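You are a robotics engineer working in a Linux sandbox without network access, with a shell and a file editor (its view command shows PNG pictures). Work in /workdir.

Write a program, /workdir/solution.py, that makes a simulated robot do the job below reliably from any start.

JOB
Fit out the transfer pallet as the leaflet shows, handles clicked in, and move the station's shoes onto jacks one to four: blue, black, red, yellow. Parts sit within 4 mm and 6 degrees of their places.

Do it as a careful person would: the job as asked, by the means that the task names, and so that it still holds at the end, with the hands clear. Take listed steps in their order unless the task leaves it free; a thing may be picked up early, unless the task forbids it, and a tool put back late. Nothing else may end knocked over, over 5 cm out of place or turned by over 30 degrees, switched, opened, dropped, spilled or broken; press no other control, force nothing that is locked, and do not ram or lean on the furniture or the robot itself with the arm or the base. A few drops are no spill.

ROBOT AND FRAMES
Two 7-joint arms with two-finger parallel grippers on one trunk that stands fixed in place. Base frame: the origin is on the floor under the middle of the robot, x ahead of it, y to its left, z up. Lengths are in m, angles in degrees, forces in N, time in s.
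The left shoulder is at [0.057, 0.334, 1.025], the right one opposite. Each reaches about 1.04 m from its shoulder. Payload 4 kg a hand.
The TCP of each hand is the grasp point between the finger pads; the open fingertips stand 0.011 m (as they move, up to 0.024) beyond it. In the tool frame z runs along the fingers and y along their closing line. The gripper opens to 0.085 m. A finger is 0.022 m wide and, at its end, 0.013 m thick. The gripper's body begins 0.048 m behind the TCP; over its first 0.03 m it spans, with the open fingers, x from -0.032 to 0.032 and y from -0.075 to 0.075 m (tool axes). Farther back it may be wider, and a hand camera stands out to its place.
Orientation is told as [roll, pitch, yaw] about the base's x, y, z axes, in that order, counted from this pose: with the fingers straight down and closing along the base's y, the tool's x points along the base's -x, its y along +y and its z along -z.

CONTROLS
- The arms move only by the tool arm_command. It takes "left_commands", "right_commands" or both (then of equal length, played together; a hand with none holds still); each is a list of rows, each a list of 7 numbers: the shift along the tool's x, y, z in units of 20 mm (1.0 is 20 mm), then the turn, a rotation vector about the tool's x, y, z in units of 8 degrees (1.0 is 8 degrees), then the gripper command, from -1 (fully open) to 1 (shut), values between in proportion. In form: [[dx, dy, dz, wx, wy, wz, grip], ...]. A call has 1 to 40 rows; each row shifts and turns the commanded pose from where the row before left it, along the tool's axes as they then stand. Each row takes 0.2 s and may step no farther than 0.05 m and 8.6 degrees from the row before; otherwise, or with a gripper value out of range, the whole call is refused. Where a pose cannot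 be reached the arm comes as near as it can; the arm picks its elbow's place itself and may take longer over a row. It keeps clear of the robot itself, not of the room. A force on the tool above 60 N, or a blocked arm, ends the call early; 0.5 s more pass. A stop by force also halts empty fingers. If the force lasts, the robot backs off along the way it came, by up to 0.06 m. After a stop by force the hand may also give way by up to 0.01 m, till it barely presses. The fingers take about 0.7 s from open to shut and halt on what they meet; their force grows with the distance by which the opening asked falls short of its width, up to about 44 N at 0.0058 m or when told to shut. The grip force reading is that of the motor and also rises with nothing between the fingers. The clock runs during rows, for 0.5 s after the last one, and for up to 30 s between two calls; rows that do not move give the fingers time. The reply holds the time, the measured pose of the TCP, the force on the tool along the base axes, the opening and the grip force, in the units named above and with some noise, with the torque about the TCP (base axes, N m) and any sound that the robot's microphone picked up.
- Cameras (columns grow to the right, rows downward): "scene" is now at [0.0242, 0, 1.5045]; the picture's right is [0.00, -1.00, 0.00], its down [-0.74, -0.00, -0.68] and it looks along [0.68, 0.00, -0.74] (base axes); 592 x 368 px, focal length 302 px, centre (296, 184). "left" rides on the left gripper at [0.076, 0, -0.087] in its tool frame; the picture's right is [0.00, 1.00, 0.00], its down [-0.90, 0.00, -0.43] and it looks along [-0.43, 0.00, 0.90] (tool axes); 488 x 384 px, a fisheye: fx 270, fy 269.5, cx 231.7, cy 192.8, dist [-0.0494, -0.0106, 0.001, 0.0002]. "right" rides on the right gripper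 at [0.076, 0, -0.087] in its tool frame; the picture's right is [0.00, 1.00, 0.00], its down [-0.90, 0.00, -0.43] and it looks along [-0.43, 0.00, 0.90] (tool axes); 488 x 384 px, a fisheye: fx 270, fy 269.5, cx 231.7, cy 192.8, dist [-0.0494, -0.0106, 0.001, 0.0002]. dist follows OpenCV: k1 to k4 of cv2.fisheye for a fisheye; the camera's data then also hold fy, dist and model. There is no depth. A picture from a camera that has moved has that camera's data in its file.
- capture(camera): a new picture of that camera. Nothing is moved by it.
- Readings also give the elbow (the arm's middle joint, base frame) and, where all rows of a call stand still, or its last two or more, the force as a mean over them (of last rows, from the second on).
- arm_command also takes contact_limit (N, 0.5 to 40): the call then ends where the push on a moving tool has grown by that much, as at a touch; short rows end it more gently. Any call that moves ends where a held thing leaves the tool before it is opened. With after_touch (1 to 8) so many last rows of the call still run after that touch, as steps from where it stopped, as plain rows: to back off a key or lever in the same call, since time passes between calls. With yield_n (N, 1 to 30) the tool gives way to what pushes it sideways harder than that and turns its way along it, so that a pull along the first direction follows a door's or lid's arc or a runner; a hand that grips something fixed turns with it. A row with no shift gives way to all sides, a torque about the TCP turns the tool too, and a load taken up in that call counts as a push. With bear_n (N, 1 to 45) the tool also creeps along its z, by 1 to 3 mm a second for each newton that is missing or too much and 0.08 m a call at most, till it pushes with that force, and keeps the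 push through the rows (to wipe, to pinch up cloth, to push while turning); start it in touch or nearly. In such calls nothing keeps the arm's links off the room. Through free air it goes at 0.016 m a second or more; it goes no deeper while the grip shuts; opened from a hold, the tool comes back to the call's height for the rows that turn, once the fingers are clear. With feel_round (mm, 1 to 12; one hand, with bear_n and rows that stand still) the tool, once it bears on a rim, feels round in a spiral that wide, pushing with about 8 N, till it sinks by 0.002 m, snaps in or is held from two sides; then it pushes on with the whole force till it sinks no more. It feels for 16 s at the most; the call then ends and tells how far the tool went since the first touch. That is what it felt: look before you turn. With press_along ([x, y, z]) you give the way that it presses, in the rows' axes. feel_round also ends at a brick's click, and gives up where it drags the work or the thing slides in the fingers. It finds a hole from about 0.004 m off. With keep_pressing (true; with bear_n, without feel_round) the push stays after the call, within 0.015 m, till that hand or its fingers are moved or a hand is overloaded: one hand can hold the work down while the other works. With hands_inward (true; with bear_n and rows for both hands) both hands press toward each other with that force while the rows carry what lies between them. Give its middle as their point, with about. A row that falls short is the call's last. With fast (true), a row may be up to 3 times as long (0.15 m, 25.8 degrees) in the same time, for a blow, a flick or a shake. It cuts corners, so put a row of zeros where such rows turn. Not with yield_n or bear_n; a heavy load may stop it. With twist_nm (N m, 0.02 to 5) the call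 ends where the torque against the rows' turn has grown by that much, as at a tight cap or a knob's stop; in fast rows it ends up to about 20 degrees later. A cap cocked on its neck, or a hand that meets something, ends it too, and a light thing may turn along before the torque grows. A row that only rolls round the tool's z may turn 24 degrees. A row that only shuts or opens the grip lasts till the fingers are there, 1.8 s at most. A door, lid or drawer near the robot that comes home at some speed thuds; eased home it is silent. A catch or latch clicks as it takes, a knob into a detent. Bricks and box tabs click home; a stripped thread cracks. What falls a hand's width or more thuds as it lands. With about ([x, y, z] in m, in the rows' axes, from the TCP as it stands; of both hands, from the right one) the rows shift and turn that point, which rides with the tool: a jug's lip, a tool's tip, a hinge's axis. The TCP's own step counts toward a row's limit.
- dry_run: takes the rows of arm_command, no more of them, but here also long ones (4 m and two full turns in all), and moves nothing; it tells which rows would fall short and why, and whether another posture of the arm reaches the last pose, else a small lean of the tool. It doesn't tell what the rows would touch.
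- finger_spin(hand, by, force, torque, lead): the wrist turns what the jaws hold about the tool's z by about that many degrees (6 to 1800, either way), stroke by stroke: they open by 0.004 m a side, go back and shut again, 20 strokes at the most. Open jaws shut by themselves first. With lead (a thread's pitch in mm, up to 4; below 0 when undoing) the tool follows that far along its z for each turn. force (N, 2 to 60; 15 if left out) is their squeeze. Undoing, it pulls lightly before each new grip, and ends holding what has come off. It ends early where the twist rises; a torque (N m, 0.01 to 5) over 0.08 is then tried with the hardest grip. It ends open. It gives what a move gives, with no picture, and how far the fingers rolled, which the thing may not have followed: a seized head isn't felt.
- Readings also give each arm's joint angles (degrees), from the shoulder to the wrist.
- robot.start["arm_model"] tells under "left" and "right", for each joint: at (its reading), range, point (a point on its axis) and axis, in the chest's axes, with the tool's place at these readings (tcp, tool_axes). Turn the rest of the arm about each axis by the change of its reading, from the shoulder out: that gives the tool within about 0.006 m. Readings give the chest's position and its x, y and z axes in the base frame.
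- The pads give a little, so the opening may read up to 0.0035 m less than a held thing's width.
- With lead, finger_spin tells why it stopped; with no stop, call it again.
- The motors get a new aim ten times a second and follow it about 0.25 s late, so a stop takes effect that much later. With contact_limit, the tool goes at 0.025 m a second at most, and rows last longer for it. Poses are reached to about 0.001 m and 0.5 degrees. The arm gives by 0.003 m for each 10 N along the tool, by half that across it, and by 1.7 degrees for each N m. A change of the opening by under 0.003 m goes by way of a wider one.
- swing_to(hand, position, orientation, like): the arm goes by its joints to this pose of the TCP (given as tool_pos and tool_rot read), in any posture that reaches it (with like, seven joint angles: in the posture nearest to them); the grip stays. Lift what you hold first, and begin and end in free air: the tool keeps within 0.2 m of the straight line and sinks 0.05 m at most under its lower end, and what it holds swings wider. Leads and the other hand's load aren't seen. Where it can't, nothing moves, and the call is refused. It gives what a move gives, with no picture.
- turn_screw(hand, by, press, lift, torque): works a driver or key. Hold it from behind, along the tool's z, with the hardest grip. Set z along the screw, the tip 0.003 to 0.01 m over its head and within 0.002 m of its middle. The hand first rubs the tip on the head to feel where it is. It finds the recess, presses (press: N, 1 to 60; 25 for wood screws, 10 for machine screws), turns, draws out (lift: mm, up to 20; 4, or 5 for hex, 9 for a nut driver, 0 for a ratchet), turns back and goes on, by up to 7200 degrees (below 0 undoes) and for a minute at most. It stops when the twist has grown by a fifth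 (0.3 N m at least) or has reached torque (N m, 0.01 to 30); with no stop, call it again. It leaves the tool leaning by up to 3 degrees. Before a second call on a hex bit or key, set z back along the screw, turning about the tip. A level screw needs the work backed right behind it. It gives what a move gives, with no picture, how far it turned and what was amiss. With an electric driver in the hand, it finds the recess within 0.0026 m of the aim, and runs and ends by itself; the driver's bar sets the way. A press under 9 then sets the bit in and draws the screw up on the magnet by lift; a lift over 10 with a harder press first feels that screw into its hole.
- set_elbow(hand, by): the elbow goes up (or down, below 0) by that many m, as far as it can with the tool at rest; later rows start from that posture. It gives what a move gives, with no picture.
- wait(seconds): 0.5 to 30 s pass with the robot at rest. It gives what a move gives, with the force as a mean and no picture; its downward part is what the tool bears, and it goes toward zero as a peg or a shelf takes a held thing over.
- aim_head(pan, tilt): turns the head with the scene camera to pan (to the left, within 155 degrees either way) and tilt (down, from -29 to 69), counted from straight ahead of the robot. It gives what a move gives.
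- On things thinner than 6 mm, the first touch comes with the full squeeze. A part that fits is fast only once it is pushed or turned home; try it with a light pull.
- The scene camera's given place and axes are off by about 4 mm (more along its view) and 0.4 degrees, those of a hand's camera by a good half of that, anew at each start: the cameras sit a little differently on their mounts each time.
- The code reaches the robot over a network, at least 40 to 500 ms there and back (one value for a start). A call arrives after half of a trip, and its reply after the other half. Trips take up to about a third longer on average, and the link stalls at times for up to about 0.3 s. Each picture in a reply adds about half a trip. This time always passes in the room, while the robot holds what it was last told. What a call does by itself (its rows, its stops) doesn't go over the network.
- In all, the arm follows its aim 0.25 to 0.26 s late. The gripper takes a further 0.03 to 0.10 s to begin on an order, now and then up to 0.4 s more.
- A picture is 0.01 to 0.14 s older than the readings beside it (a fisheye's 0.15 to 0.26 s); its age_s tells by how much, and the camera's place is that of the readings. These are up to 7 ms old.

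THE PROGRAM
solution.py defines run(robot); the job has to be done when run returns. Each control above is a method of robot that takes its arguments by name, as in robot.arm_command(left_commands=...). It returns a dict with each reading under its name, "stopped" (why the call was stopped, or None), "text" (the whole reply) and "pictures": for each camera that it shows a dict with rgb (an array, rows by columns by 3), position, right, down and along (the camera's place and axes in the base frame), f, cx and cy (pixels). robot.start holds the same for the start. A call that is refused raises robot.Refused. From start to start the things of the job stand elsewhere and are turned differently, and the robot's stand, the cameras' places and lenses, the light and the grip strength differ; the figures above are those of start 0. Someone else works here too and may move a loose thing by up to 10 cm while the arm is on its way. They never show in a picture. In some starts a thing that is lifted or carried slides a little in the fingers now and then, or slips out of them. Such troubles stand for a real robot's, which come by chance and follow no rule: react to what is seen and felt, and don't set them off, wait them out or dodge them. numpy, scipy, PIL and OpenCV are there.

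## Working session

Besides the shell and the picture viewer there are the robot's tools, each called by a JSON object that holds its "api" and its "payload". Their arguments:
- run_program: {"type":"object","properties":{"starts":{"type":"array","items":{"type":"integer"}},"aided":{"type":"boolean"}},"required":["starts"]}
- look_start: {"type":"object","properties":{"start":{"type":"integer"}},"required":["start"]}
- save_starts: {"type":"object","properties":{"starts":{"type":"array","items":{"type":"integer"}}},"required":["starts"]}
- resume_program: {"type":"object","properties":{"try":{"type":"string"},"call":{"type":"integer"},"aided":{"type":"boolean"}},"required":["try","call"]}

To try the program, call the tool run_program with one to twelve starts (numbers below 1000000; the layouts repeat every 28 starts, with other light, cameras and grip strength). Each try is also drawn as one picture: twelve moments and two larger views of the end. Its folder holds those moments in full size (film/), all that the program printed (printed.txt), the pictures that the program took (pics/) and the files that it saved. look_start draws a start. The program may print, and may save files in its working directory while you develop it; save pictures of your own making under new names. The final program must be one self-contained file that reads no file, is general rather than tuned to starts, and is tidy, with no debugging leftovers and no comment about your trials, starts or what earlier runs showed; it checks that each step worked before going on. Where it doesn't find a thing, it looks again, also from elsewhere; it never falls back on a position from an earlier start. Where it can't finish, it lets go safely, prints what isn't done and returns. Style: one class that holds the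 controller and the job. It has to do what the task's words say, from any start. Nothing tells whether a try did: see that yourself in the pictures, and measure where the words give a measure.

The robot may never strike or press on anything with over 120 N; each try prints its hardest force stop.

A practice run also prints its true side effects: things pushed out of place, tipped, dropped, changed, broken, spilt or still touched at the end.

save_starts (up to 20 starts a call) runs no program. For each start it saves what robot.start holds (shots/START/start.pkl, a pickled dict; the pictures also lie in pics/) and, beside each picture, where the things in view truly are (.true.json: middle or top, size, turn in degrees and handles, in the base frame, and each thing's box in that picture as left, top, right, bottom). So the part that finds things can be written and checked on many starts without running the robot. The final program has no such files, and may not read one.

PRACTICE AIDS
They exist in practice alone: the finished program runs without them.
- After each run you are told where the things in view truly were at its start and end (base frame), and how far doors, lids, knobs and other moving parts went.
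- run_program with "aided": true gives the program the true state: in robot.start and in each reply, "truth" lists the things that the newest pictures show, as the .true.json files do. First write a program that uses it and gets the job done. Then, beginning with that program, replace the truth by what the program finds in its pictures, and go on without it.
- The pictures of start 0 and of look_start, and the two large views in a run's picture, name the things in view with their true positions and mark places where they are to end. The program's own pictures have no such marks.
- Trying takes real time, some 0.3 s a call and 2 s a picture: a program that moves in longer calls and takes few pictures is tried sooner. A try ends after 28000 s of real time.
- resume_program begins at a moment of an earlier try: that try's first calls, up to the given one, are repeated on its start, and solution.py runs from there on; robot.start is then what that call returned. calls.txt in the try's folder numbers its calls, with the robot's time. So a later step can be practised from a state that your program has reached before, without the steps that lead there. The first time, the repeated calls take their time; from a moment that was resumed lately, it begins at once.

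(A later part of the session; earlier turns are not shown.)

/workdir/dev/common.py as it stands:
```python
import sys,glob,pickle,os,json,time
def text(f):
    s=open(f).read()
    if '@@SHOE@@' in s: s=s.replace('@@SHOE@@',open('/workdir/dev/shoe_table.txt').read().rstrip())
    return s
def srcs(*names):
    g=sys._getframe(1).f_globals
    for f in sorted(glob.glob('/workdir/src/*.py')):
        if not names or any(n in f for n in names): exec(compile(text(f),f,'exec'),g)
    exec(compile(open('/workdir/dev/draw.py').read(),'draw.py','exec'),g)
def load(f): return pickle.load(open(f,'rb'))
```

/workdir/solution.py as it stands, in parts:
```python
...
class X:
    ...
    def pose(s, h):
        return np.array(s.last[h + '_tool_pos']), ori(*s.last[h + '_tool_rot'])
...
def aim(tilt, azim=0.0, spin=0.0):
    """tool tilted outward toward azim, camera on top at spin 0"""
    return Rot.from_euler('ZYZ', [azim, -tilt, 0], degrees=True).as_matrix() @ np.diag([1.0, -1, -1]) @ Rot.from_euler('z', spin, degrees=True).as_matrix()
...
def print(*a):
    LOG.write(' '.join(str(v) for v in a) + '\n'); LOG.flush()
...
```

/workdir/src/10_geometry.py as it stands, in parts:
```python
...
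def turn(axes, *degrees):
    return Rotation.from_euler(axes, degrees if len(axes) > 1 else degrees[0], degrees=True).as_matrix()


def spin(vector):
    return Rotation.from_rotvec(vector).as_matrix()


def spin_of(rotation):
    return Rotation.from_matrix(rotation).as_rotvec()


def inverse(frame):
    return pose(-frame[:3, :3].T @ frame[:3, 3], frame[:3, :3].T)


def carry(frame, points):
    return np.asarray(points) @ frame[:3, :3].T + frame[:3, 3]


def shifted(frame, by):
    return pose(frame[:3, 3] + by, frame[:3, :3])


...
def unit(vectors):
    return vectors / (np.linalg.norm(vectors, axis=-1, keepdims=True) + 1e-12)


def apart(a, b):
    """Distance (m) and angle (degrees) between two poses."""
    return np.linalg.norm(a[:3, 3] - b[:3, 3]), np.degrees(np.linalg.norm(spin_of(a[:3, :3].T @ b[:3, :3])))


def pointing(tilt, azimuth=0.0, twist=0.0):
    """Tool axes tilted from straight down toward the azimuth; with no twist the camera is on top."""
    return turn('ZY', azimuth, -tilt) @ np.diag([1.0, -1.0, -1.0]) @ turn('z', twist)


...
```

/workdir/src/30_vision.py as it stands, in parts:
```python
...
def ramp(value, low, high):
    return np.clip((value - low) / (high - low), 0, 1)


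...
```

```bash
cd /workdir; cat > src/40_arm.py <<'EOF'

# ---------------------------------------------------------------- the arms

HANDS = ('left', 'right')
OTHER = {'left': 'right', 'right': 'left'}
SIDE = {'left': 1, 'right': -1}
UPPER_ARM, FOREARM, WRIST, REACH = 0.4208, 0.3143, 0.310, 0.718


def shoulder(hand):
    return np.array([0.059, 0.334 * SIDE[hand], 1.025])


def angle_about(axis, a, b):
    return np.degrees(np.arctan2((np.cross(a, b) * axis).sum(axis=-1), (a * b).sum(axis=-1)))


def posture(hand, tools):
    """With the elbow up: the wrist's distance from the shoulder, and its roll, bend and twist in degrees."""
    pointer = tools[..., :3, 2]
    out = tools[..., :3, 3] - WRIST * pointer - shoulder(hand)
    distance = np.linalg.norm(out, axis=-1, keepdims=True)
    side = unit(np.cross(UP, out))
    along = (distance ** 2 + UPPER_ARM ** 2 - FOREARM ** 2) / (2 * distance)
    elbow = along * unit(out) + np.sqrt(np.maximum(UPPER_ARM ** 2 - along ** 2, 0)) * np.cross(unit(out), side)
    forearm = unit(out - elbow)
    hinge = unit(np.cross(forearm, pointer))
    return (distance[..., 0], angle_about(forearm, side, hinge), angle_about(hinge, forearm, pointer),
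            angle_about(pointer, hinge, -tools[..., :3, 1]))


def strain(hand, tools):
    """How awkward tool poses are for an arm; infinite where it cannot take them."""
    distance, roll, bend, twist = posture(hand, tools)
    cost = (ramp(distance, 0.66, REACH) ** 2 + ramp(distance, 0.45, 0.3) + ramp(bend, 90, 110) + ramp(bend, 30, 10)
            + ramp(np.abs(roll), 60, 120) + (twist / 160) ** 2)
    able = (distance < REACH) & (distance > 0.3) & (bend < 110) & (bend > 10) & (np.abs(roll) < 120) & (np.abs(twist) < 160)
    return np.where(able, cost, np.inf)


def within_reach(hand, tool):
    """The pose, drawn level toward the shoulder if it lies too far out."""
    out = tool[:3, 3] - WRIST * tool[:3, 2] - shoulder(hand)
    excess = np.linalg.norm(out[:2]) - np.sqrt(max((REACH + 0.004) ** 2 - out[2] ** 2, 0))
    return shifted(tool, -max(excess, 0) * unit(out * (1, 1, 0)))


def sweep(start, goal, extra=0.0, stride=0.04):
    """Poses a row apart along a straight line; the tool's z takes its shortest arc, extra adds whole turns about it."""
    axis = unit(np.cross(start[:3, 2], goal[:3, 2]))
    swing = axis * np.arccos(np.clip(start[:3, 2] @ goal[:3, 2], -1, 1))
    twist = angle_about(goal[:3, 2], spin(swing) @ start[:3, 0], goal[:3, 0]) + extra
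    count = 1 + int(max(apart(start, goal)[0] / stride, np.hypot(np.degrees(np.linalg.norm(swing)), twist) / 8))
    return np.array([pose(start[:3, 3] + share * (goal - start)[:3, 3], spin(share * swing) @ start[:3, :3] @ turn('z', share * twist))
                     for share in np.arange(1, count + 1) / count])


def looking_at(point, rotation, distance):
    """The tool pose that has the point a little above the middle of its camera's picture, clear of the fingers."""
    return pose(point, rotation) @ inverse(pose(carry(CAMERA, (0, -0.08 * distance, distance))))
EOF
cat > dev/s1.py <<'EOF'
import pickle
LOG=open('log.txt','w')
def log(*a): LOG.write(' '.join(str(v) for v in a)+'\n'); LOG.flush()
class J:
    def __init__(s,robot):
        s.robot=robot; s.reply=robot.start; s.aim={h:s.measured(h) for h in HANDS}; s.grip={h:-1.0 for h in HANDS}; s.n=0
    def measured(s,h): return pose(s.reply[h+'_tool_pos'],turn('xyz',*s.reply[h+'_tool_rot'])@np.diag([-1.,1,-1]))
    def send(s,h,poses,**kw):
        for i in range(0,len(poses),40):
            rows=[]
            for p in poses[i:i+40]:
                st=inverse(s.aim[h])@p; rows.append([*map(float,st[:3,3]/0.02),*map(float,np.degrees(spin_of(st[:3,:3]))/8),s.grip[h]]); s.aim[h]=p
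            s.reply=s.robot.arm_command(**{h+'_commands':rows},**kw)
            extra=[l for l in s.reply['text'].split('\n') if not l.startswith(('t:','left_','right_','chest','head','left joints','right joints','stops so'))]
            log(h,s.reply['t'],np.round(s.aim[h][:3,3],3),'err %.1f mm %.2f deg'%(apart(s.aim[h],s.measured(h))[0]*1000,apart(s.aim[h],s.measured(h))[1]),np.round(posture(h,s.aim[h]),2),s.reply[h+'_joint angles'],s.reply[h+'_wrist_force'],*extra)
            if s.reply['stopped'] or 'out of reach' in s.reply['text']: s.aim[h]=s.measured(h); return False
        m=s.measured(h); d=inverse(s.aim[h])@m; s.aim[h]=s.aim[h]@pose(0.3*d[:3,3],spin(0.3*spin_of(d[:3,:3])))
        return True
    def go(s,h,goal):
        p=sweep(s.aim[h],goal)
        tw=np.unwrap(np.r_[s.reply[h+'_joint angles'][6],posture(h,p)[3]],period=360)[-1]
        return s.send(h,[within_reach(h,q) for q in sweep(s.aim[h],goal,-360*round(tw/360))])
    def look(s,cam):
        s.reply=s.robot.wait(seconds=0.5); rep=s.robot.capture(camera=cam); p=dict(rep['pictures'][cam])
        p.update(camera=cam,truth=rep.get('truth'),aim=dict(s.aim),measured={h:s.measured(h) for h in HANDS},width={h:s.reply[h+'_gripper_width'] for h in HANDS})
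        pickle.dump(p,open('v%02d.pkl'%s.n,'wb')); s.n+=1; return p
def home(h): return pose((0.42,0.58*SIDE[h],1.08),pointing(30,30*SIDE[h]))
def run(robot):
    j=J(robot)
    for h in HANDS: j.go(h,home(h))
    p=j.look('scene')
    c=np.array([t['centre'] for t in p['truth'] if 'transfer' in t['name']][0])+[0,0,0.012]
    for d,R,dist in [((-0.17,-0.17,0),pointing(25),0.32),((0,-0.05,0),pointing(25,0,-100),0.27),((0,0,0),pointing(25,0,0),0.2),((-0.03,0.05,0),pointing(25,0,100),0.27),((-0.17,0.12,0),pointing(25),0.32),((-0.03,0,0),pointing(65),0.27)]:
        j.go('right',looking_at(c+d,R,dist)); j.look('right')
    j.go('right',home('right'))
    for d,R,dist in [((-0.17,0.70,0),pointing(25),0.32),((0.02,0.62,0),pointing(30),0.35),((-0.17,0.40,0),pointing(25),0.32),((0.02,0.33,0),pointing(35),0.35),((0,0.12,0),pointing(35,-30,90),0.27),((0,0.12,0),pointing(35,-30,-90),0.27),((0,0.08,0),pointing(65,-30),0.3)]:
        j.go('left',looking_at(c+d,R,dist)); j.look('left')
    j.go('left',home('left'))
EOF
cat > dev/build.py <<'EOF'
import sys,glob; sys.path.insert(0,'/workdir/dev')
from common import text
fs=sorted(glob.glob('/workdir/src/*.py'))
open('/workdir/solution.py','w').write('\n'.join(text(f) for f in fs+['/workdir/dev/'+a for a in sys.argv[1:]]))
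EOF
python3 dev/build.py s1.py; python3 - <<'EOF'
import os; os.chdir('/tmp')
exec(open('/workdir/solution.py').read())
np.set_printoptions(precision=3,suppress=True)
for y0 in (-0.145,-0.345):
  c=np.array([0.76,y0,0.764])
  for h,L in (('right',[((-0.17,-0.17,0),pointing(25),0.32),((0,-0.05,0),pointing(25,0,-100),0.27),((0,0,0),pointing(25,0,0),0.2),((-0.03,0.05,0),pointing(25,0,100),0.27),((-0.17,0.12,0),pointing(25),0.32),((-0.03,0,0),pointing(65),0.27)]),('left',[((-0.17,0.70,0),pointing(25),0.32),((0.02,0.62,0),pointing(30),0.35),((-0.17,0.40,0),pointing(25),0.32),((0.02,0.33,0),pointing(35),0.35),((0,0.12,0),pointing(35,-30,90),0.27),((0,0.12,0),pointing(35,-30,-90),0.27),((0,0.08,0),pointing(65,-30),0.3)])):
    for d,R,dist in L:
        T=looking_at(c+d,R,dist); print(h,T[:3,3],np.array(posture(h,T)),strain(h,T))
EOF
```

```text
right [ 0.535 -0.315  0.973] [ 0.415 -2.69  29.674  5.194] 0.2527403514960478
right [ 0.687 -0.175  0.913] [  0.548 -13.063  34.861 -72.997] 0.20814851285685856
right [ 0.714 -0.145  0.853] [  0.567 -15.952  31.472  31.815] 0.03953963426170996
right [ 0.657 -0.115  0.913] [  0.542 -17.829  35.844 137.617] 0.7397831115447769
right [ 0.535 -0.025  0.973] [  0.517 -23.426  45.165  56.049] 0.12271567541164538
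right [ 0.588 -0.145  0.853] [   0.315 -143.128   66.162 -179.036] inf
left [0.535 0.555 0.973] [  0.47  -21.447  38.562  47.209] 0.08705767063849448
left [0.702 0.475 0.997] [  0.562 -12.637  39.348  23.876] 0.02226807184357256
left [0.535 0.255 0.973] [  0.422  10.562  30.967 -20.806] 0.20545180379584999
left [0.682 0.185 0.99 ] [  0.518  22.107  28.912 -34.897] 0.1019677146092233
left [0.667 0.005 0.9  ] [ 0.53  -4.231 16.574 95.778] 1.02961778300821
left [0.688 0.041 0.9  ] [  0.533 -12.873  17.483 -72.206] 0.8295252995338764
left [0.619 0.016 0.875] [   0.364 -179.128   54.422  179.823] inf
right [ 0.535 -0.515  0.973] [  0.452  19.529  35.962 -41.444] 0.06709311022300955
right [ 0.687 -0.375  0.913] [   0.526    3.861   30.735 -107.555] 0.4518809002218604
right [ 0.714 -0.345  0.853] [ 0.535  1.205 24.969 -2.183] 0.2517337670256121
right [ 0.657 -0.315  0.913] [  0.497  -2.084  27.538 103.914] 0.5448877668053529
right [ 0.535 -0.225  0.973] [  0.428 -13.848  32.13   27.767] 0.17442907169922828
right [ 0.588 -0.345  0.853] [  0.252 177.664  79.72  179.345] inf
left [0.535 0.355 0.973] [ 0.415 -2.971 29.693  5.738] 0.25141998669668036
left [0.702 0.275 0.997] [  0.548   5.789  36.487 -10.633] 0.004416707069551555
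left [0.535 0.055 0.973] [  0.499  23.029  42.784 -53.56 ] 0.11205567327364058
left [ 0.682 -0.015  0.99 ] [  0.607  29.614  45.714 -54.339] 0.11533901797356055
left [ 0.667 -0.195  0.9  ] [ 0.646 14.226 34.71  66.584] 0.17318180864925775
left [ 0.688 -0.159  0.9  ] [   0.637   11.138   32.491 -107.998] 0.45561082504590855
left [ 0.619 -0.184  0.875] [   0.493  149.633   37.754 -163.874] inf
```

```bash
cd /workdir; python3 - <<'EOF'
s=open('dev/s1.py').read()
a=s.index("    for d,R,dist in [((-0.17,-0.17")
s=s[:a]+'''    for h in HANDS[::-1]:
        for d,R,dist in TOUR[h]:
            j.go(h,looking_at(c+d,R,dist)); j.look(h)
        j.go(h,home(h))
TOUR={'right':[((-0.17,-0.17,0),pointing(20),0.32),((0,-0.05,0),pointing(45,-70),0.27),((0,0,0),pointing(20,0,0),0.2),((-0.02,0.05,0),pointing(45,80),0.27),((-0.17,0.12,0),pointing(20),0.32)],
 'left':[((-0.17,0.70,0),pointing(20),0.32),((0.02,0.62,0),pointing(30),0.35),((-0.17,0.40,0),pointing(20),0.32),((0.02,0.33,0),pointing(30),0.35),((-0.02,0.14,0),pointing(25,-30,100),0.27),((0,0.10,0),pointing(55,-80),0.27),((-0.02,0.14,0),pointing(25,-10,-70),0.27)]}
'''
open('dev/s1.py','w').write(s)
EOF
python3 dev/build.py s1.py; python3 - <<'EOF'
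import os; os.chdir('/tmp')
exec(open('/workdir/solution.py').read())
np.set_printoptions(precision=3,suppress=True)
for y0 in (-0.145,-0.345):
  c=np.array([0.76,y0,0.764])
  for h in HANDS:
    for d,R,dist in TOUR[h]:
        T=looking_at(c+d,R,dist); print(h,T[:3,3],np.array(posture(h,T)),strain(h,T))
EOF
```

```text
left [0.554 0.555 0.977] [  0.509 -13.541  46.243  37.583] 0.055174621215792766
left [0.702 0.475 0.997] [  0.562 -12.637  39.348  23.876] 0.02226807184357256
left [0.554 0.255 0.977] [  0.465   6.05   40.287 -15.44 ] 0.00931238024779032
left [0.702 0.185 0.997] [  0.564  13.195  39.739 -25.022] 0.024457014405786598
left [0.666 0.014 0.913] [  0.581  -1.914  37.111 104.005] 0.4225367071069468
left [0.738 0.077 0.876] [  0.636 -63.51   64.106 113.146] 0.5585816763598705
left [0.681 0.025 0.917] [  0.595  12.671  41.552 -97.935] 0.37465534974176423
right [ 0.554 -0.315  0.977] [ 0.459 -1.509 39.385  3.797] 0.0005633153213279906
right [ 0.725 -0.098  0.896] [  0.743 -44.998 106.758  96.994] inf
right [ 0.722 -0.145  0.857] [ 0.601 -9.529 41.629 24.85 ] 0.02412225895114615
right [ 0.722 -0.196  0.896] [   0.636   49.028   69.284 -108.085] 0.45634666966439513
right [ 0.554 -0.025  0.977] [  0.553 -15.64   52.157  46.52 ] 0.08453707075774738
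left [0.554 0.355 0.977] [ 0.459 -1.667 39.397  4.196] 0.0006877217300051944
left [0.702 0.275 0.997] [  0.548   5.789  36.487 -10.633] 0.004416707069551555
left [0.554 0.055 0.977] [  0.537  15.105  49.959 -43.864] 0.07515819461345888
left [ 0.702 -0.015  0.997] [  0.647  20.719  55.265 -43.918] 0.07534299768417943
left [ 0.666 -0.186  0.913] [ 0.692  6.334 56.873 85.05 ] 0.5867976822463729
left [ 0.738 -0.123  0.876] [  0.669 -64.478  53.255  98.549] 0.476877381185155
left [ 0.681 -0.175  0.917] [   0.713   15.051   67.586 -107.881] 1.301737930622848
right [ 0.554 -0.515  0.977] [  0.493  11.981  44.089 -32.31 ] 0.040779450084300735
right [ 0.725 -0.298  0.896] [  0.645 -47.408  73.693 110.136] 0.47382349975433624
right [ 0.722 -0.345  0.857] [ 0.57   0.659 35.996 -1.597] 9.96355867225593e-05
right [ 0.722 -0.396  0.896] [   0.69    43.352   88.276 -111.021] 0.7501947074671023
right [ 0.554 -0.225  0.977] [ 0.471 -8.075 41.13  20.869] 0.017012499746337895
```

```bash
cd /workdir; sed -i 's/((0,-0.05,0),pointing(45,-70),0.27)/((-0.02,-0.08,0),pointing(40,-50,-20),0.27)/' dev/s1.py; python3 dev/build.py s1.py
```

```text
(no output)
```

{"api": "run_program", "payload": {"starts": [1,2,3,5,8,11,14,20], "aided": true}}

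```text
start 1: the program ran to its end; ended at 61 s after 42 calls; force stops 0; side effects: none; picture: runs/008_start1/film.png
truly, at the start (base frame, m): jack post middle [0.545, 0.23, 0.774], turned -175.0 degrees; toe rest middle [0.551, -0.088, 0.788], turned 168.0 degrees; jack post middle [0.67, 0.437, 0.774], turned -92.0 degrees; toe rest middle [0.539, -0.216, 0.788], turned -82.0 degrees; jack post middle [0.551, 0.411, 0.774], turned -124.0 degrees; toe rest middle [0.546, -0.385, 0.788], turned -113.0 degrees; jack post middle [0.593, 0.09, 0.778], turned -90.0 degrees; toe rest middle [0.555, -0.051, 0.788], turned -172.0 degrees; small lasted shoe middle [0.763, 0.381, 0.774], turned -104.0 degrees; small lasted shoe middle [0.759, 0.231, 0.828], turned 180.0 degrees; small lasted shoe middle [0.759, 0.143, 0.828], turned 180.0 degrees; small lasted shoe middle [0.759, 0.055, 0.828], turned 180.0 degrees; pallet handle middle [0.593, -0.255, 0.774], turned 0.0 degrees; pallet handle middle [0.593, -0.38, 0.774], turned 0.0 degrees; transfer pallet middle [0.76, -0.245, 0.752], turned -90.0 degrees
truly, at the end (base frame, m): jack post middle [0.545, 0.23, 0.774], turned -175.0 degrees; toe rest middle [0.551, -0.088, 0.788], turned 168.0 degrees; jack post middle [0.67, 0.437, 0.774], turned -92.0 degrees; toe rest middle [0.539, -0.216, 0.788], turned -82.0 degrees; jack post middle [0.551, 0.411, 0.774], turned -124.0 degrees; toe rest middle [0.546, -0.385, 0.788], turned -113.0 degrees; jack post middle [0.593, 0.09, 0.778], turned -90.0 degrees; toe rest middle [0.555, -0.051, 0.788], turned -172.0 degrees; small lasted shoe middle [0.763, 0.381, 0.774], turned -104.0 degrees; small lasted shoe middle [0.759, 0.231, 0.828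], turned 180.0 degrees; small lasted shoe middle [0.759, 0.143, 0.828], turned 180.0 degrees; small lasted shoe middle [0.759, 0.055, 0.828], turned 180.0 degrees; pallet handle middle [0.593, -0.255, 0.774], turned 0.0 degrees; pallet handle middle [0.593, -0.38, 0.774], turned 0.0 degrees; transfer pallet middle [0.76, -0.245, 0.752], turned -90.0 degrees

start 2: the program crashed; ended at 10 s after 4 calls; force stops 0; side effects: none; picture: runs/008_start2/film.png
truly, at the start (base frame, m): jack post middle [0.658, 0.333, 0.774], turned 153.0 degrees; toe rest middle [0.633, -0.122, 0.788], turned -29.0 degrees; jack post middle [0.569, 0.284, 0.774], turned 162.0 degrees; toe rest middle [0.523, -0.345, 0.788], turned -69.0 degrees; jack post middle [0.55, 0.117, 0.774], turned -141.0 degrees; toe rest middle [0.633, -0.288, 0.788], turned 166.0 degrees; jack post middle [0.552, -0.102, 0.774], turned 162.0 degrees; toe rest middle [0.548, -0.392, 0.788], turned 60.0 degrees; small lasted shoe middle [0.749, 0.283, 0.771], turned -64.0 degrees; small lasted shoe middle [0.759, 0.131, 0.828], turned 180.0 degrees; small lasted shoe middle [0.759, 0.043, 0.828], turned 180.0 degrees; small lasted shoe middle [0.759, -0.045, 0.828], turned 180.0 degrees; pallet handle middle [0.593, -0.355, 0.774], turned 0.0 degrees; pallet handle middle [0.593, -0.48, 0.774], turned 0.0 degrees; transfer pallet middle [0.76, -0.345, 0.752], turned -90.0 degrees
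truly, at the end (base frame, m): jack post middle [0.658, 0.333, 0.774], turned 153.0 degrees; toe rest middle [0.633, -0.122, 0.788], turned -29.0 degrees; jack post middle [0.569, 0.284, 0.774], turned 162.0 degrees; toe rest middle [0.523, -0.345, 0.788], turned -69.0 degrees; jack post middle [0.55, 0.117, 0.774], turned -141.0 degrees; toe rest middle [0.633, -0.288, 0.788], turned 166.0 degrees; jack post middle [0.552, -0.102, 0.774], turned 162.0 degrees; toe rest middle [0.548, -0.392, 0.788], turned 60.0 degrees; small lasted shoe middle [0.749, 0.283, 0.771], turned -64.0 degrees; small lasted shoe middle [0.759, 0.131, 0.828], turned 180.0 degrees; small lasted shoe middle [0.759, 0.043, 0.828], turned 180.0 degrees; small lasted shoe middle [0.759, -0.045, 0.828], turned 180.0 degrees; pallet handle middle [0.593, -0.355, 0.774], turned 0.0 degrees; pallet handle middle [0.593, -0.48, 0.774], turned 0.0 degrees
Traceback (most recent call last):
  File "solution.py", line 524, in run
    c=np.array([t['centre'] for t in p['truth'] if 'transfer' in t['name']][0])+[0,0,0.012]
               ~~~~~~~~~~~~~~~~~~~~~~~~~~~~~~~~~~~~~~~~~~~~~~~~~~~~~~~~~~~~^^^
IndexError: list index out of range

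start 3: the program crashed; ended at 12 s after 4 calls; force stops 0; side effects: none; picture: runs/008_start3/film.png
truly, at the start (base frame, m): jack post middle [0.593, 0.3, 0.778], turned -90.0 degrees; toe rest middle [0.638, -0.16, 0.788], turned -39.0 degrees; jack post middle [0.593, 0.23, 0.778], turned -90.0 degrees; toe rest middle [0.531, 0.183, 0.788], turned -65.0 degrees; jack post middle [0.61, 0.429, 0.774], turned -175.0 degrees; toe rest middle [0.549, -0.337, 0.788], turned 16.0 degrees; jack post middle [0.593, 0.09, 0.778], turned -90.0 degrees; toe rest middle [0.527, 0.03, 0.788], turned -15.0 degrees; small lasted shoe middle [0.825, 0.425, 0.772], turned 20.0 degrees; small lasted shoe middle [0.759, 0.231, 0.828], turned 180.0 degrees; small lasted shoe middle [0.759, 0.143, 0.828], turned 180.0 degrees; small lasted shoe middle [0.759, 0.055, 0.828], turned 180.0 degrees; pallet handle middle [0.593, -0.255, 0.774], turned 0.0 degrees; pallet handle middle [0.593, -0.38, 0.774], turned 0.0 degrees
truly, at the end (base frame, m): jack post middle [0.593, 0.3, 0.778], turned -90.0 degrees; toe rest middle [0.638, -0.16, 0.788], turned -39.0 degrees; jack post middle [0.593, 0.23, 0.778], turned -90.0 degrees; toe rest middle [0.531, 0.183, 0.788], turned -65.0 degrees; jack post middle [0.61, 0.429, 0.774], turned -175.0 degrees; toe rest middle [0.549, -0.337, 0.788], turned 16.0 degrees; jack post middle [0.593, 0.09, 0.778], turned -90.0 degrees; toe rest middle [0.527, 0.03, 0.788], turned -15.0 degrees; small lasted shoe middle [0.825, 0.425, 0.772], turned 20.0 degrees; small lasted shoe middle [0.759, 0.231, 0.828], turned 180.0 degrees; small lasted shoe middle [0.759, 0.143, 0.828], turned 180.0 degrees; small lasted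 shoe middle [0.759, 0.055, 0.828], turned 180.0 degrees; pallet handle middle [0.593, -0.255, 0.774], turned 0.0 degrees; pallet handle middle [0.593, -0.38, 0.774], turned 0.0 degrees
Traceback (most recent call last):
  File "solution.py", line 524, in run
    c=np.array([t['centre'] for t in p['truth'] if 'transfer' in t['name']][0])+[0,0,0.012]
               ~~~~~~~~~~~~~~~~~~~~~~~~~~~~~~~~~~~~~~~~~~~~~~~~~~~~~~~~~~~~^^^
IndexError: list index out of range

start 5: the program ran to its end; ended at 55 s after 42 calls; force stops 0; side effects: none; picture: runs/008_start5/film.png
truly, at the start (base frame, m): jack post middle [0.593, 0.25, 0.778], turned -90.0 degrees; toe rest middle [0.551, -0.058, 0.788], turned 169.0 degrees; jack post middle [0.593, 0.18, 0.778], turned -90.0 degrees; toe rest middle [0.554, -0.491, 0.788], turned 27.0 degrees; jack post middle [0.593, 0.11, 0.778], turned -90.0 degrees; toe rest middle [0.526, -0.006, 0.788], turned 60.0 degrees; jack post middle [0.626, 0.329, 0.774], turned -165.0 degrees; toe rest middle [0.524, -0.316, 0.788], turned 92.0 degrees; small lasted shoe middle [0.786, 0.393, 0.769], turned 43.0 degrees; small lasted shoe middle [0.759, 0.181, 0.828], turned 180.0 degrees; small lasted shoe middle [0.759, 0.093, 0.828], turned 180.0 degrees; small lasted shoe middle [0.759, 0.005, 0.828], turned 180.0 degrees; pallet handle middle [0.593, -0.305, 0.774], turned 0.0 degrees; pallet handle middle [0.593, -0.43, 0.774], turned 0.0 degrees; transfer pallet middle [0.76, -0.295, 0.752], turned -90.0 degrees
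truly, at the end (base frame, m): jack post middle [0.593, 0.25, 0.778], turned -90.0 degrees; toe rest middle [0.551, -0.058, 0.788], turned 169.0 degrees; jack post middle [0.593, 0.18, 0.778], turned -90.0 degrees; toe rest middle [0.554, -0.491, 0.788], turned 27.0 degrees; jack post middle [0.593, 0.11, 0.778], turned -90.0 degrees; toe rest middle [0.526, -0.006, 0.788], turned 60.0 degrees; jack post middle [0.626, 0.329, 0.774], turned -165.0 degrees; toe rest middle [0.524, -0.316, 0.788], turned 92.0 degrees; small lasted shoe middle [0.786, 0.393, 0.769], turned 43.0 degrees; small lasted shoe middle [0.759, 0.181, 0.828], turned 180.0 degrees; small lasted shoe middle [0.759, 0.093, 0.828], turned 180.0 degrees; small lasted shoe middle [0.759, 0.005, 0.828], turned 180.0 degrees; pallet handle middle [0.593, -0.305, 0.774], turned 0.0 degrees; pallet handle middle [0.593, -0.43, 0.774], turned 0.0 degrees; transfer pallet middle [0.76, -0.295, 0.752], turned -90.0 degrees

start 8: the program crashed; ended at 10 s after 4 calls; force stops 0; side effects: none; picture: runs/008_start8/film.png
truly, at the start (base frame, m): jack post middle [0.658, 0.315, 0.774], turned 144.0 degrees; toe rest middle [0.64, -0.071, 0.788], turned 103.0 degrees; jack post middle [0.639, 0.422, 0.774], turned -112.0 degrees; toe rest middle [0.637, -0.251, 0.788], turned -106.0 degrees; jack post middle [0.539, -0.051, 0.774], turned 164.0 degrees; toe rest middle [0.636, 0.097, 0.788], turned -9.0 degrees; jack post middle [0.539, 0.043, 0.774], turned 159.0 degrees; toe rest middle [0.655, -0.002, 0.788], turned 6.0 degrees; small lasted shoe middle [0.813, 0.433, 0.763], turned 167.0 degrees; small lasted shoe middle [0.545, 0.212, 0.772], turned -101.0 degrees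; small lasted shoe middle [0.759, 0.143, 0.828], turned 180.0 degrees; small lasted shoe middle [0.759, 0.055, 0.828], turned 180.0 degrees; pallet handle middle [0.593, -0.255, 0.774], turned 0.0 degrees; pallet handle middle [0.593, -0.38, 0.774], turned 0.0 degrees
truly, at the end (base frame, m): jack post middle [0.658, 0.315, 0.774], turned 144.0 degrees; toe rest middle [0.64, -0.071, 0.788], turned 103.0 degrees; jack post middle [0.639, 0.422, 0.774], turned -112.0 degrees; toe rest middle [0.637, -0.251, 0.788], turned -106.0 degrees; jack post middle [0.539, -0.051, 0.774], turned 164.0 degrees; toe rest middle [0.636, 0.097, 0.788], turned -9.0 degrees; jack post middle [0.539, 0.043, 0.774], turned 159.0 degrees; toe rest middle [0.655, -0.002, 0.788], turned 6.0 degrees; small lasted shoe middle [0.813, 0.433, 0.763], turned 167.0 degrees; small lasted shoe middle [0.545, 0.212, 0.772], turned -101.0 degrees; small lasted shoe middle [0.759, 0.143, 0.828], turned 180.0 degrees; small lasted shoe middle [0.759, 0.055, 0.828], turned 180.0 degrees; pallet handle middle [0.593, -0.255, 0.774], turned 0.0 degrees; pallet handle middle [0.593, -0.38, 0.774], turned 0.0 degrees
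Traceback (most recent call last):
  File "solution.py", line 524, in run
    c=np.array([t['centre'] for t in p['truth'] if 'transfer' in t['name']][0])+[0,0,0.012]
               ~~~~~~~~~~~~~~~~~~~~~~~~~~~~~~~~~~~~~~~~~~~~~~~~~~~~~~~~~~~~^^^
IndexError: list index out of range

start 11: the program crashed; ended at 10 s after 4 calls; force stops 0; side effects: none; picture: runs/008_start11/film.png
truly, at the start (base frame, m): jack post middle [0.551, 0.29, 0.774], turned 170.0 degrees; toe rest middle [0.631, 0.264, 0.788], turned 53.0 degrees; jack post middle [0.571, 0.415, 0.774], turned -57.0 degrees; toe rest middle [0.53, -0.272, 0.788], turned -142.0 degrees; jack post middle [0.738, 0.436, 0.774], turned 44.0 degrees; toe rest middle [0.633, 0.031, 0.788], turned 123.0 degrees; jack post middle [0.541, 0.018, 0.774], turned 18.0 degrees; toe rest middle [0.63, -0.304, 0.788], turned 17.0 degrees; small lasted shoe middle [0.759, 0.319, 0.828], turned 180.0 degrees; small lasted shoe middle [0.759, 0.231, 0.828], turned 180.0 degrees; small lasted shoe middle [0.759, 0.143, 0.828], turned 180.0 degrees; small lasted shoe middle [0.759, 0.055, 0.828], turned 180.0 degrees; pallet handle middle [0.593, -0.255, 0.774], turned 0.0 degrees; pallet handle middle [0.593, -0.38, 0.774], turned 0.0 degrees; transfer pallet middle [0.76, -0.245, 0.752], turned -90.0 degrees
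truly, at the end (base frame, m): jack post middle [0.551, 0.29, 0.774], turned 170.0 degrees; toe rest middle [0.631, 0.264, 0.788], turned 53.0 degrees; jack post middle [0.571, 0.415, 0.774], turned -57.0 degrees; toe rest middle [0.53, -0.272, 0.788], turned -142.0 degrees; jack post middle [0.738, 0.436, 0.774], turned 44.0 degrees; toe rest middle [0.633, 0.031, 0.788], turned 123.0 degrees; jack post middle [0.541, 0.018, 0.774], turned 18.0 degrees; toe rest middle [0.63, -0.304, 0.788], turned 17.0 degrees; small lasted shoe middle [0.759, 0.319, 0.828], turned 180.0 degrees; small lasted shoe middle [0.759, 0.231, 0.828], turned 180.0 degrees; small lasted shoe middle [0.759, 0.143, 0.828], turned 180.0 degrees; small lasted shoe middle [0.759, 0.055, 0.828], turned 180.0 degrees; pallet handle middle [0.593, -0.255, 0.774], turned 0.0 degrees; pallet handle middle [0.593, -0.38, 0.774], turned 0.0 degrees
Traceback (most recent call last):
  File "solution.py", line 524, in run
    c=np.array([t['centre'] for t in p['truth'] if 'transfer' in t['name']][0])+[0,0,0.012]
               ~~~~~~~~~~~~~~~~~~~~~~~~~~~~~~~~~~~~~~~~~~~~~~~~~~~~~~~~~~~~^^^
IndexError: list index out of range

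start 14: the program crashed; ended at 11 s after 4 calls; force stops 0; side effects: none; picture: runs/008_start14/film.png
truly, at the start (base frame, m): jack post middle [0.593, 0.3, 0.778], turned -90.0 degrees; toe rest middle [0.543, -0.079, 0.788], turned -67.0 degrees; jack post middle [0.548, 0.228, 0.774], turned 51.0 degrees; toe rest middle [0.536, 0.003, 0.788], turned -82.0 degrees; jack post middle [0.593, 0.16, 0.778], turned -90.0 degrees; toe rest middle [0.552, -0.19, 0.788], turned -101.0 degrees; jack post middle [0.593, 0.09, 0.778], turned -90.0 degrees; toe rest middle [0.535, -0.322, 0.788], turned 165.0 degrees; small lasted shoe middle [0.617, 0.388, 0.772], turned -159.0 degrees; small lasted shoe middle [0.759, 0.231, 0.828], turned 180.0 degrees; small lasted shoe middle [0.759, 0.143, 0.828], turned 180.0 degrees; small lasted shoe middle [0.759, 0.055, 0.828], turned 180.0 degrees; pallet handle middle [0.593, -0.255, 0.774], turned 0.0 degrees; pallet handle middle [0.593, -0.38, 0.774], turned 0.0 degrees
truly, at the end (base frame, m): jack post middle [0.593, 0.3, 0.778], turned -90.0 degrees; toe rest middle [0.543, -0.079, 0.788], turned -67.0 degrees; jack post middle [0.548, 0.228, 0.774], turned 51.0 degrees; toe rest middle [0.536, 0.003, 0.788], turned -82.0 degrees; jack post middle [0.593, 0.16, 0.778], turned -90.0 degrees; toe rest middle [0.552, -0.19, 0.788], turned -101.0 degrees; jack post middle [0.593, 0.09, 0.778], turned -90.0 degrees; toe rest middle [0.535, -0.322, 0.788], turned 165.0 degrees; small lasted shoe middle [0.617, 0.388, 0.772], turned -159.0 degrees; small lasted shoe middle [0.759, 0.231, 0.828], turned 180.0 degrees; small lasted shoe middle [0.759, 0.143, 0.828], turned 180.0 degrees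; small lasted shoe middle [0.759, 0.055, 0.828], turned 180.0 degrees; pallet handle middle [0.593, -0.255, 0.774], turned 0.0 degrees; pallet handle middle [0.593, -0.38, 0.774], turned 0.0 degrees
Traceback (most recent call last):
  File "solution.py", line 524, in run
    c=np.array([t['centre'] for t in p['truth'] if 'transfer' in t['name']][0])+[0,0,0.012]
               ~~~~~~~~~~~~~~~~~~~~~~~~~~~~~~~~~~~~~~~~~~~~~~~~~~~~~~~~~~~~^^^
IndexError: list index out of range

start 20: the program crashed; ended at 12 s after 4 calls; force stops 0; side effects: none; picture: runs/008_start20/film.png
truly, at the start (base frame, m): jack post middle [0.548, 0.395, 0.774], turned -130.0 degrees; toe rest middle [0.544, -0.142, 0.788], turned 29.0 degrees; jack post middle [0.593, 0.33, 0.778], turned -90.0 degrees; toe rest middle [0.534, 0.07, 0.788], turned 92.0 degrees; jack post middle [0.543, 0.237, 0.774], turned -77.0 degrees; toe rest middle [0.639, -0.131, 0.788], turned 115.0 degrees; jack post middle [0.637, 0.084, 0.774], turned 0.0 degrees; toe rest middle [0.544, -0.25, 0.788], turned 135.0 degrees; small lasted shoe middle [0.759, 0.419, 0.828], turned 180.0 degrees; small lasted shoe middle [0.759, 0.331, 0.828], turned 180.0 degrees; small lasted shoe middle [0.759, 0.243, 0.828], turned 180.0 degrees; small lasted shoe middle [0.759, 0.155, 0.828], turned 180.0 degrees; pallet handle middle [0.593, -0.155, 0.774], turned 0.0 degrees; pallet handle middle [0.593, -0.28, 0.774], turned 0.0 degrees; transfer pallet middle [0.76, -0.145, 0.752], turned -90.0 degrees
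truly, at the end (base frame, m): jack post middle [0.548, 0.395, 0.774], turned -130.0 degrees; toe rest middle [0.544, -0.142, 0.788], turned 29.0 degrees; jack post middle [0.593, 0.33, 0.778], turned -90.0 degrees; toe rest middle [0.534, 0.07, 0.788], turned 92.0 degrees; jack post middle [0.543, 0.237, 0.774], turned -77.0 degrees; toe rest middle [0.639, -0.131, 0.788], turned 115.0 degrees; jack post middle [0.637, 0.084, 0.774], turned 0.0 degrees; toe rest middle [0.544, -0.25, 0.788], turned 135.0 degrees; small lasted shoe middle [0.759, 0.419, 0.828], turned 180.0 degrees; small lasted shoe middle [0.759, 0.331, 0.828], turned 180.0 degrees; small lasted shoe middle [0.759, 0.243, 0.828], turned 180.0 degrees; small lasted shoe middle [0.759, 0.155, 0.828], turned 180.0 degrees; pallet handle middle [0.593, -0.155, 0.774], turned 0.0 degrees; pallet handle middle [0.593, -0.28, 0.774], turned 0.0 degrees
Traceback (most recent call last):
  File "solution.py", line 524, in run
    c=np.array([t['centre'] for t in p['truth'] if 'transfer' in t['name']][0])+[0,0,0.012]
               ~~~~~~~~~~~~~~~~~~~~~~~~~~~~~~~~~~~~~~~~~~~~~~~~~~~~~~~~~~~~^^^
IndexError: list index out of range
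```

```bash
cd /workdir; ls runs; cat runs/*start8/log.txt | cut -c1-260
```

```text
002_start1
004_start0
005_start0
006_start0
007_start0
008_start1
008_start11
008_start14
008_start2
008_start20
008_start3
008_start5
008_start8
left 6.0 [0.42 0.58 1.08] err 2.9 mm 0.22 deg [ 0.43 -4.91 42.29  9.37] [-36.3, -2.2, 1.7, 110.1, -5.9, 42.4, 11.2] [0.2, 0.8, 0.2]
right 9.0 [ 0.42 -0.58  1.08] err 238.5 mm 85.36 deg [ 0.43  4.91 42.29 -9.37] [-43.6, 57.9, -127.1, 99.9, 62.3, 117.2, 175.4] [0.5, -0.9, -0.1] right hand out of reach, approached as far as the arm can: row 9 (row 9: joint 6, 7 at its end (1 is at the shoulde
```

```bash
cd /workdir; for s in 2 3 11 14 20; do sed -n 2p runs/008_start$s/log.txt | cut -c1-330; done; cut -c1-200 runs/008_start1/log.txt; python3 - <<'EOF'
import pickle
for s in (1,2,3,5,8,11,14,20):
    d=pickle.load(open(f'/workdir/shots/{s}/start.pkl','rb')); print(s,d['left_tool_pos'],d['left_joint angles'],d['right_tool_pos'],d['right_joint angles'])
EOF
```

```text
right 8.9 [ 0.42 -0.58  1.08] err 142.7 mm 133.13 deg [ 0.43  4.91 42.29 -9.37] [31.1, 63.4, 132.4, 96.3, -63.0, 116.8, -175.6] [0.1, -0.5, 0.3] right hand out of reach, approached as far as the arm can: row 11 (row 11: joint 6, 7 at its end (1 is at the shoulder); short by 0.008 m and 8.0 degrees)
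right 9.8 [ 0.42 -0.58  1.08] err 254.6 mm 84.16 deg [ 0.43  4.91 42.29 -9.37] [-40.8, 57.0, -126.2, 98.7, 62.7, 117.3, 175.2] [-0.4, 1.1, 0.1] right hand out of reach, approached as far as the arm can: row 10 (row 10: joint 6, 7 at its end (1 is at the shoulder); short by 0.024 m and 8.0 degrees)
right 8.6 [ 0.42 -0.58  1.08] err 183.0 mm 92.80 deg [ 0.43  4.91 42.29 -9.37] [-50.4, 66.1, -126.7, 102.7, 67.9, 117.1, 175.8] [0.3, -0.3, -0.1] right hand out of reach, approached as far as the arm can: row 8 (row 8: joint 6, 7 at its end (1 is at the shoulder); short by 0.003 m and 2.0 degrees)
right 9.3 [ 0.42 -0.58  1.08] err 229.4 mm 84.35 deg [ 0.43  4.91 42.29 -9.37] [-45.0, 59.7, -127.8, 102.7, 62.7, 117.2, 175.6] [0.5, -1.0, -0.2] right hand out of reach, approached as far as the arm can: row 10 (row 10: joint 6, 7 at its end (1 is at the shoulder); short by 0.02 m and 7.0 degrees)
right 9.9 [ 0.42 -0.58  1.08] err 261.9 mm 80.13 deg [ 0.43  4.91 42.29 -9.37] [-38.2, 60.8, -125.6, 102.8, 65.5, 117.4, 175.0] [-0.8, 0.6, -0.1] right hand out of reach, approached as far as the arm can: row 10 (row 10: joint 6, 7 at its end (1 is at the shoulder); short by 0.012 m and 4.0 degrees)
left 6.2 [0.42 0.58 1.08] err 3.5 mm 0.20 deg [ 0.43 -4.91 42.29  9.37] [-33.0, -1.9, 5.1, 110.1, -6.0, 42.3, 11.4] [-0.4, -0.2, -0.6]
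right 8.8 [ 0.42 -0.58  1.08] err 220.1 mm 90.73 deg [ 0.43  4.91 42.29 -9.37] [-43.9, 64.9, -124.2, 99.6, 69.6, 117.1, 175.3] [-0.3, 0.5, 0.0] right hand out of reach, approached as far as the arm ca
right 11.2 [ 0.554 -0.415  0.977] err 121.0 mm 118.07 deg [  0.47   6.19  40.34 -15.81] [-43.8, 65.0, -124.1, 99.7, 69.7, 117.1, 175.6] [-0.4, -0.4, 0.1] right hand out of reach, approached as far as 
right 13.6 [ 0.686 -0.25   0.904] err 285.9 mm 93.20 deg [  0.56 -49.59  54.76  85.27] [-43.4, 65.0, -123.8, 99.8, 69.9, 117.2, 176.0] [0.5, -0.4, 0.0] right hand out of reach, approached as far as th
right 16.1 [ 0.722 -0.245  0.857] err 335.9 mm 117.48 deg [ 0.58 -5.12 37.25 12.62] [-43.1, 65.4, -124.2, 100.4, 70.4, 117.4, 175.3] [0.2, 0.3, 0.2] right hand out of reach, approached as far as the a
right 18.5 [ 0.722 -0.296  0.896] err 300.5 mm 168.59 deg [   0.66   46.07   77.61 -110.87] [-43.1, 65.5, -124.2, 100.7, 70.4, 117.2, 175.5] [0.3, 0.3, 0.0] right hand out of reach, approached as far 
right 20.9 [ 0.554 -0.125  0.977] err 259.8 mm 116.98 deg [  0.5  -13.12  45.56  36.08] [-42.9, 65.4, -124.1, 100.7, 70.4, 117.2, 175.3] [-0.4, 0.1, 0.3] right hand out of reach, approached as far as 
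right 23.5 [ 0.42 -0.58  1.08] err 225.5 mm 88.74 deg [ 0.43  4.91 42.29 -9.37] [-43.0, 65.6, -124.3, 101.1, 70.3, 117.1, 175.6] [-0.2, 0.1, 0.2] right hand out of reach, approached as far as the arm 
left 25.5 [0.554 0.455 0.977] err 3.6 mm 0.20 deg [ 0.47 -8.82 41.53 22.94] [-22.2, 19.0, -5.8, 100.2, -5.5, 41.9, 20.6] [0.1, 0.0, -0.3]
left 29.6 [0.702 0.375 0.997] err 2.2 mm 0.10 deg [ 0.55 -4.07 36.16  7.44] [-8.7, 28.8, -5.3, 85.2, 0.2, 36.2, 4.5] [-0.3, 0.5, 0.2]
left 34.0 [0.554 0.155 0.977] err 2.9 mm 0.22 deg [  0.49  11.89  43.99 -32.03] [24.4, 20.6, 0.7, 97.7, 11.0, 43.7, -30.6] [0.1, 0.5, 0.5]
left 37.9 [0.702 0.085 0.997] err 0.9 mm 0.20 deg [  0.6   18.37  46.11 -36.79] [28.9, 35.6, 4.0, 73.2, 15.0, 44.9, -34.4] [0.0, 0.6, 1.1]
left 43.3 [ 0.666 -0.086  0.913] err 2.9 mm 0.22 deg [ 0.63  3.42 44.41 92.41] [22.1, 51.3, -30.3, 62.9, 36.0, 48.7, 73.7] [0.4, -0.5, -0.5]
left 48.2 [ 0.738 -0.023  0.876] err 1.1 mm 0.40 deg [  0.64 -65.59  57.97 107.71] [-10.8, 75.6, -59.2, 56.5, 4.5, 42.7, 74.9] [0.2, -0.9, -0.3]
left 54.8 [ 0.681 -0.075  0.917] err 2.5 mm 0.13 deg [   0.65   14.76   51.34 -105.15] [48.2, 51.7, 25.0, 57.7, -11.1, 50.7, -90.8] [-0.4, -0.3, 0.0]
left 61.0 [0.42 0.58 1.08] err 2.8 mm 0.20 deg [ 0.43 -4.91 42.29  9.37] [17.5, -5.0, 52.1, 111.3, 1.8, 42.1, 4.5] [1.0, 0.4, -0.2]
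1 [0.415, 0.1984, 1.0735] [-3.1, 11.3, -28.6, 90.2, 5.5, 79.8, 154.0] [0.4961, -0.2201, 1.0222] [-22.8, 32.7, -61.6, 84.2, 28.9, 80.1, 140.1]
2 [0.5376, 0.0754, 1.0338] [14.5, 35.7, -27.3, 62.4, 15.6, 85.2, 141.5] [0.4867, -0.3615, 1.0719] [36.7, 22.8, 61.6, 84.0, -20.0, 85.0, -155.2]
3 [0.4969, 0.2194, 1.0412] [-6.7, 23.0, -31.0, 82.0, 11.9, 78.2, 155.3] [0.4443, -0.1193, 1.1] [8.1, 19.9, -30.6, 75.3, 10.0, 87.5, 142.3]
5 [0.5074, 0.1961, 1.0155] [-7.4, 27.7, -37.8, 82.2, 17.1, 75.9, 148.6] [0.4799, -0.2544, 1.0427] [-32.8, 33.1, -72.4, 85.5, 31.6, 84.3, 140.0]
8 [0.4313, 0.1579, 1.0707] [-3.4, 17.4, -38.3, 85.1, 10.8, 81.2, 144.7] [0.4333, -0.1515, 1.0895] [-4.1, 18.4, -41.6, 81.2, 12.1, 84.9, 143.0]
11 [0.5035, 0.2073, 1.0389] [-9.8, 26.2, -39.7, 80.4, 16.7, 79.3, 149.9] [0.4605, -0.289, 1.0164] [-42.9, 39.9, -85.7, 93.4, 40.0, 84.6, 133.9]
14 [0.5025, 0.2079, 1.0118] [-16.9, 31.1, -52.8, 84.0, 25.0, 77.2, 142.6] [0.4268, -0.1703, 1.0694] [-10.1, 17.6, -45.5, 86.8, 12.6, 80.8, 143.9]
20 [0.4045, 0.2175, 1.0937] [-38.5, 26.9, -86.3, 88.6, 26.8, 89.5, 132.4] [0.4524, -0.0785, 1.0423] [19.6, 23.5, -19.7, 78.9, 7.9, 78.9, 140.7]
```

```bash
cd /workdir; python3 - <<'EOF'
s=open('dev/s1.py').read()
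s=s.replace("np.r_[s.reply[h+'_joint angles'][6],","np.r_[SIDE[h]*s.reply[h+'_joint angles'][6],")
s=s.replace("        m=s.measured(h); d=inverse(s.aim[h])@m; s.aim[h]=s.aim[h]@pose(0.3*d[:3,3],spin(0.3*spin_of(d[:3,:3])))\n","")
s=s.replace("rep=s.robot.capture(camera=cam); p=dict(rep['pictures'][cam])\n","""rep=s.robot.capture(camera=cam); p=dict(rep['pictures'][cam])
        if cam in HANDS:
            d=inverse(s.aim[cam])@s.measured(cam); log('  settled',np.round(d[:3,3]*1000,1),np.round(np.degrees(spin_of(d[:3,:3])),2))
""")
open('dev/s1.py','w').write(s)
EOF
python3 dev/build.py s1.py; rm -rf runs/008*
```

```text
(no output)
```

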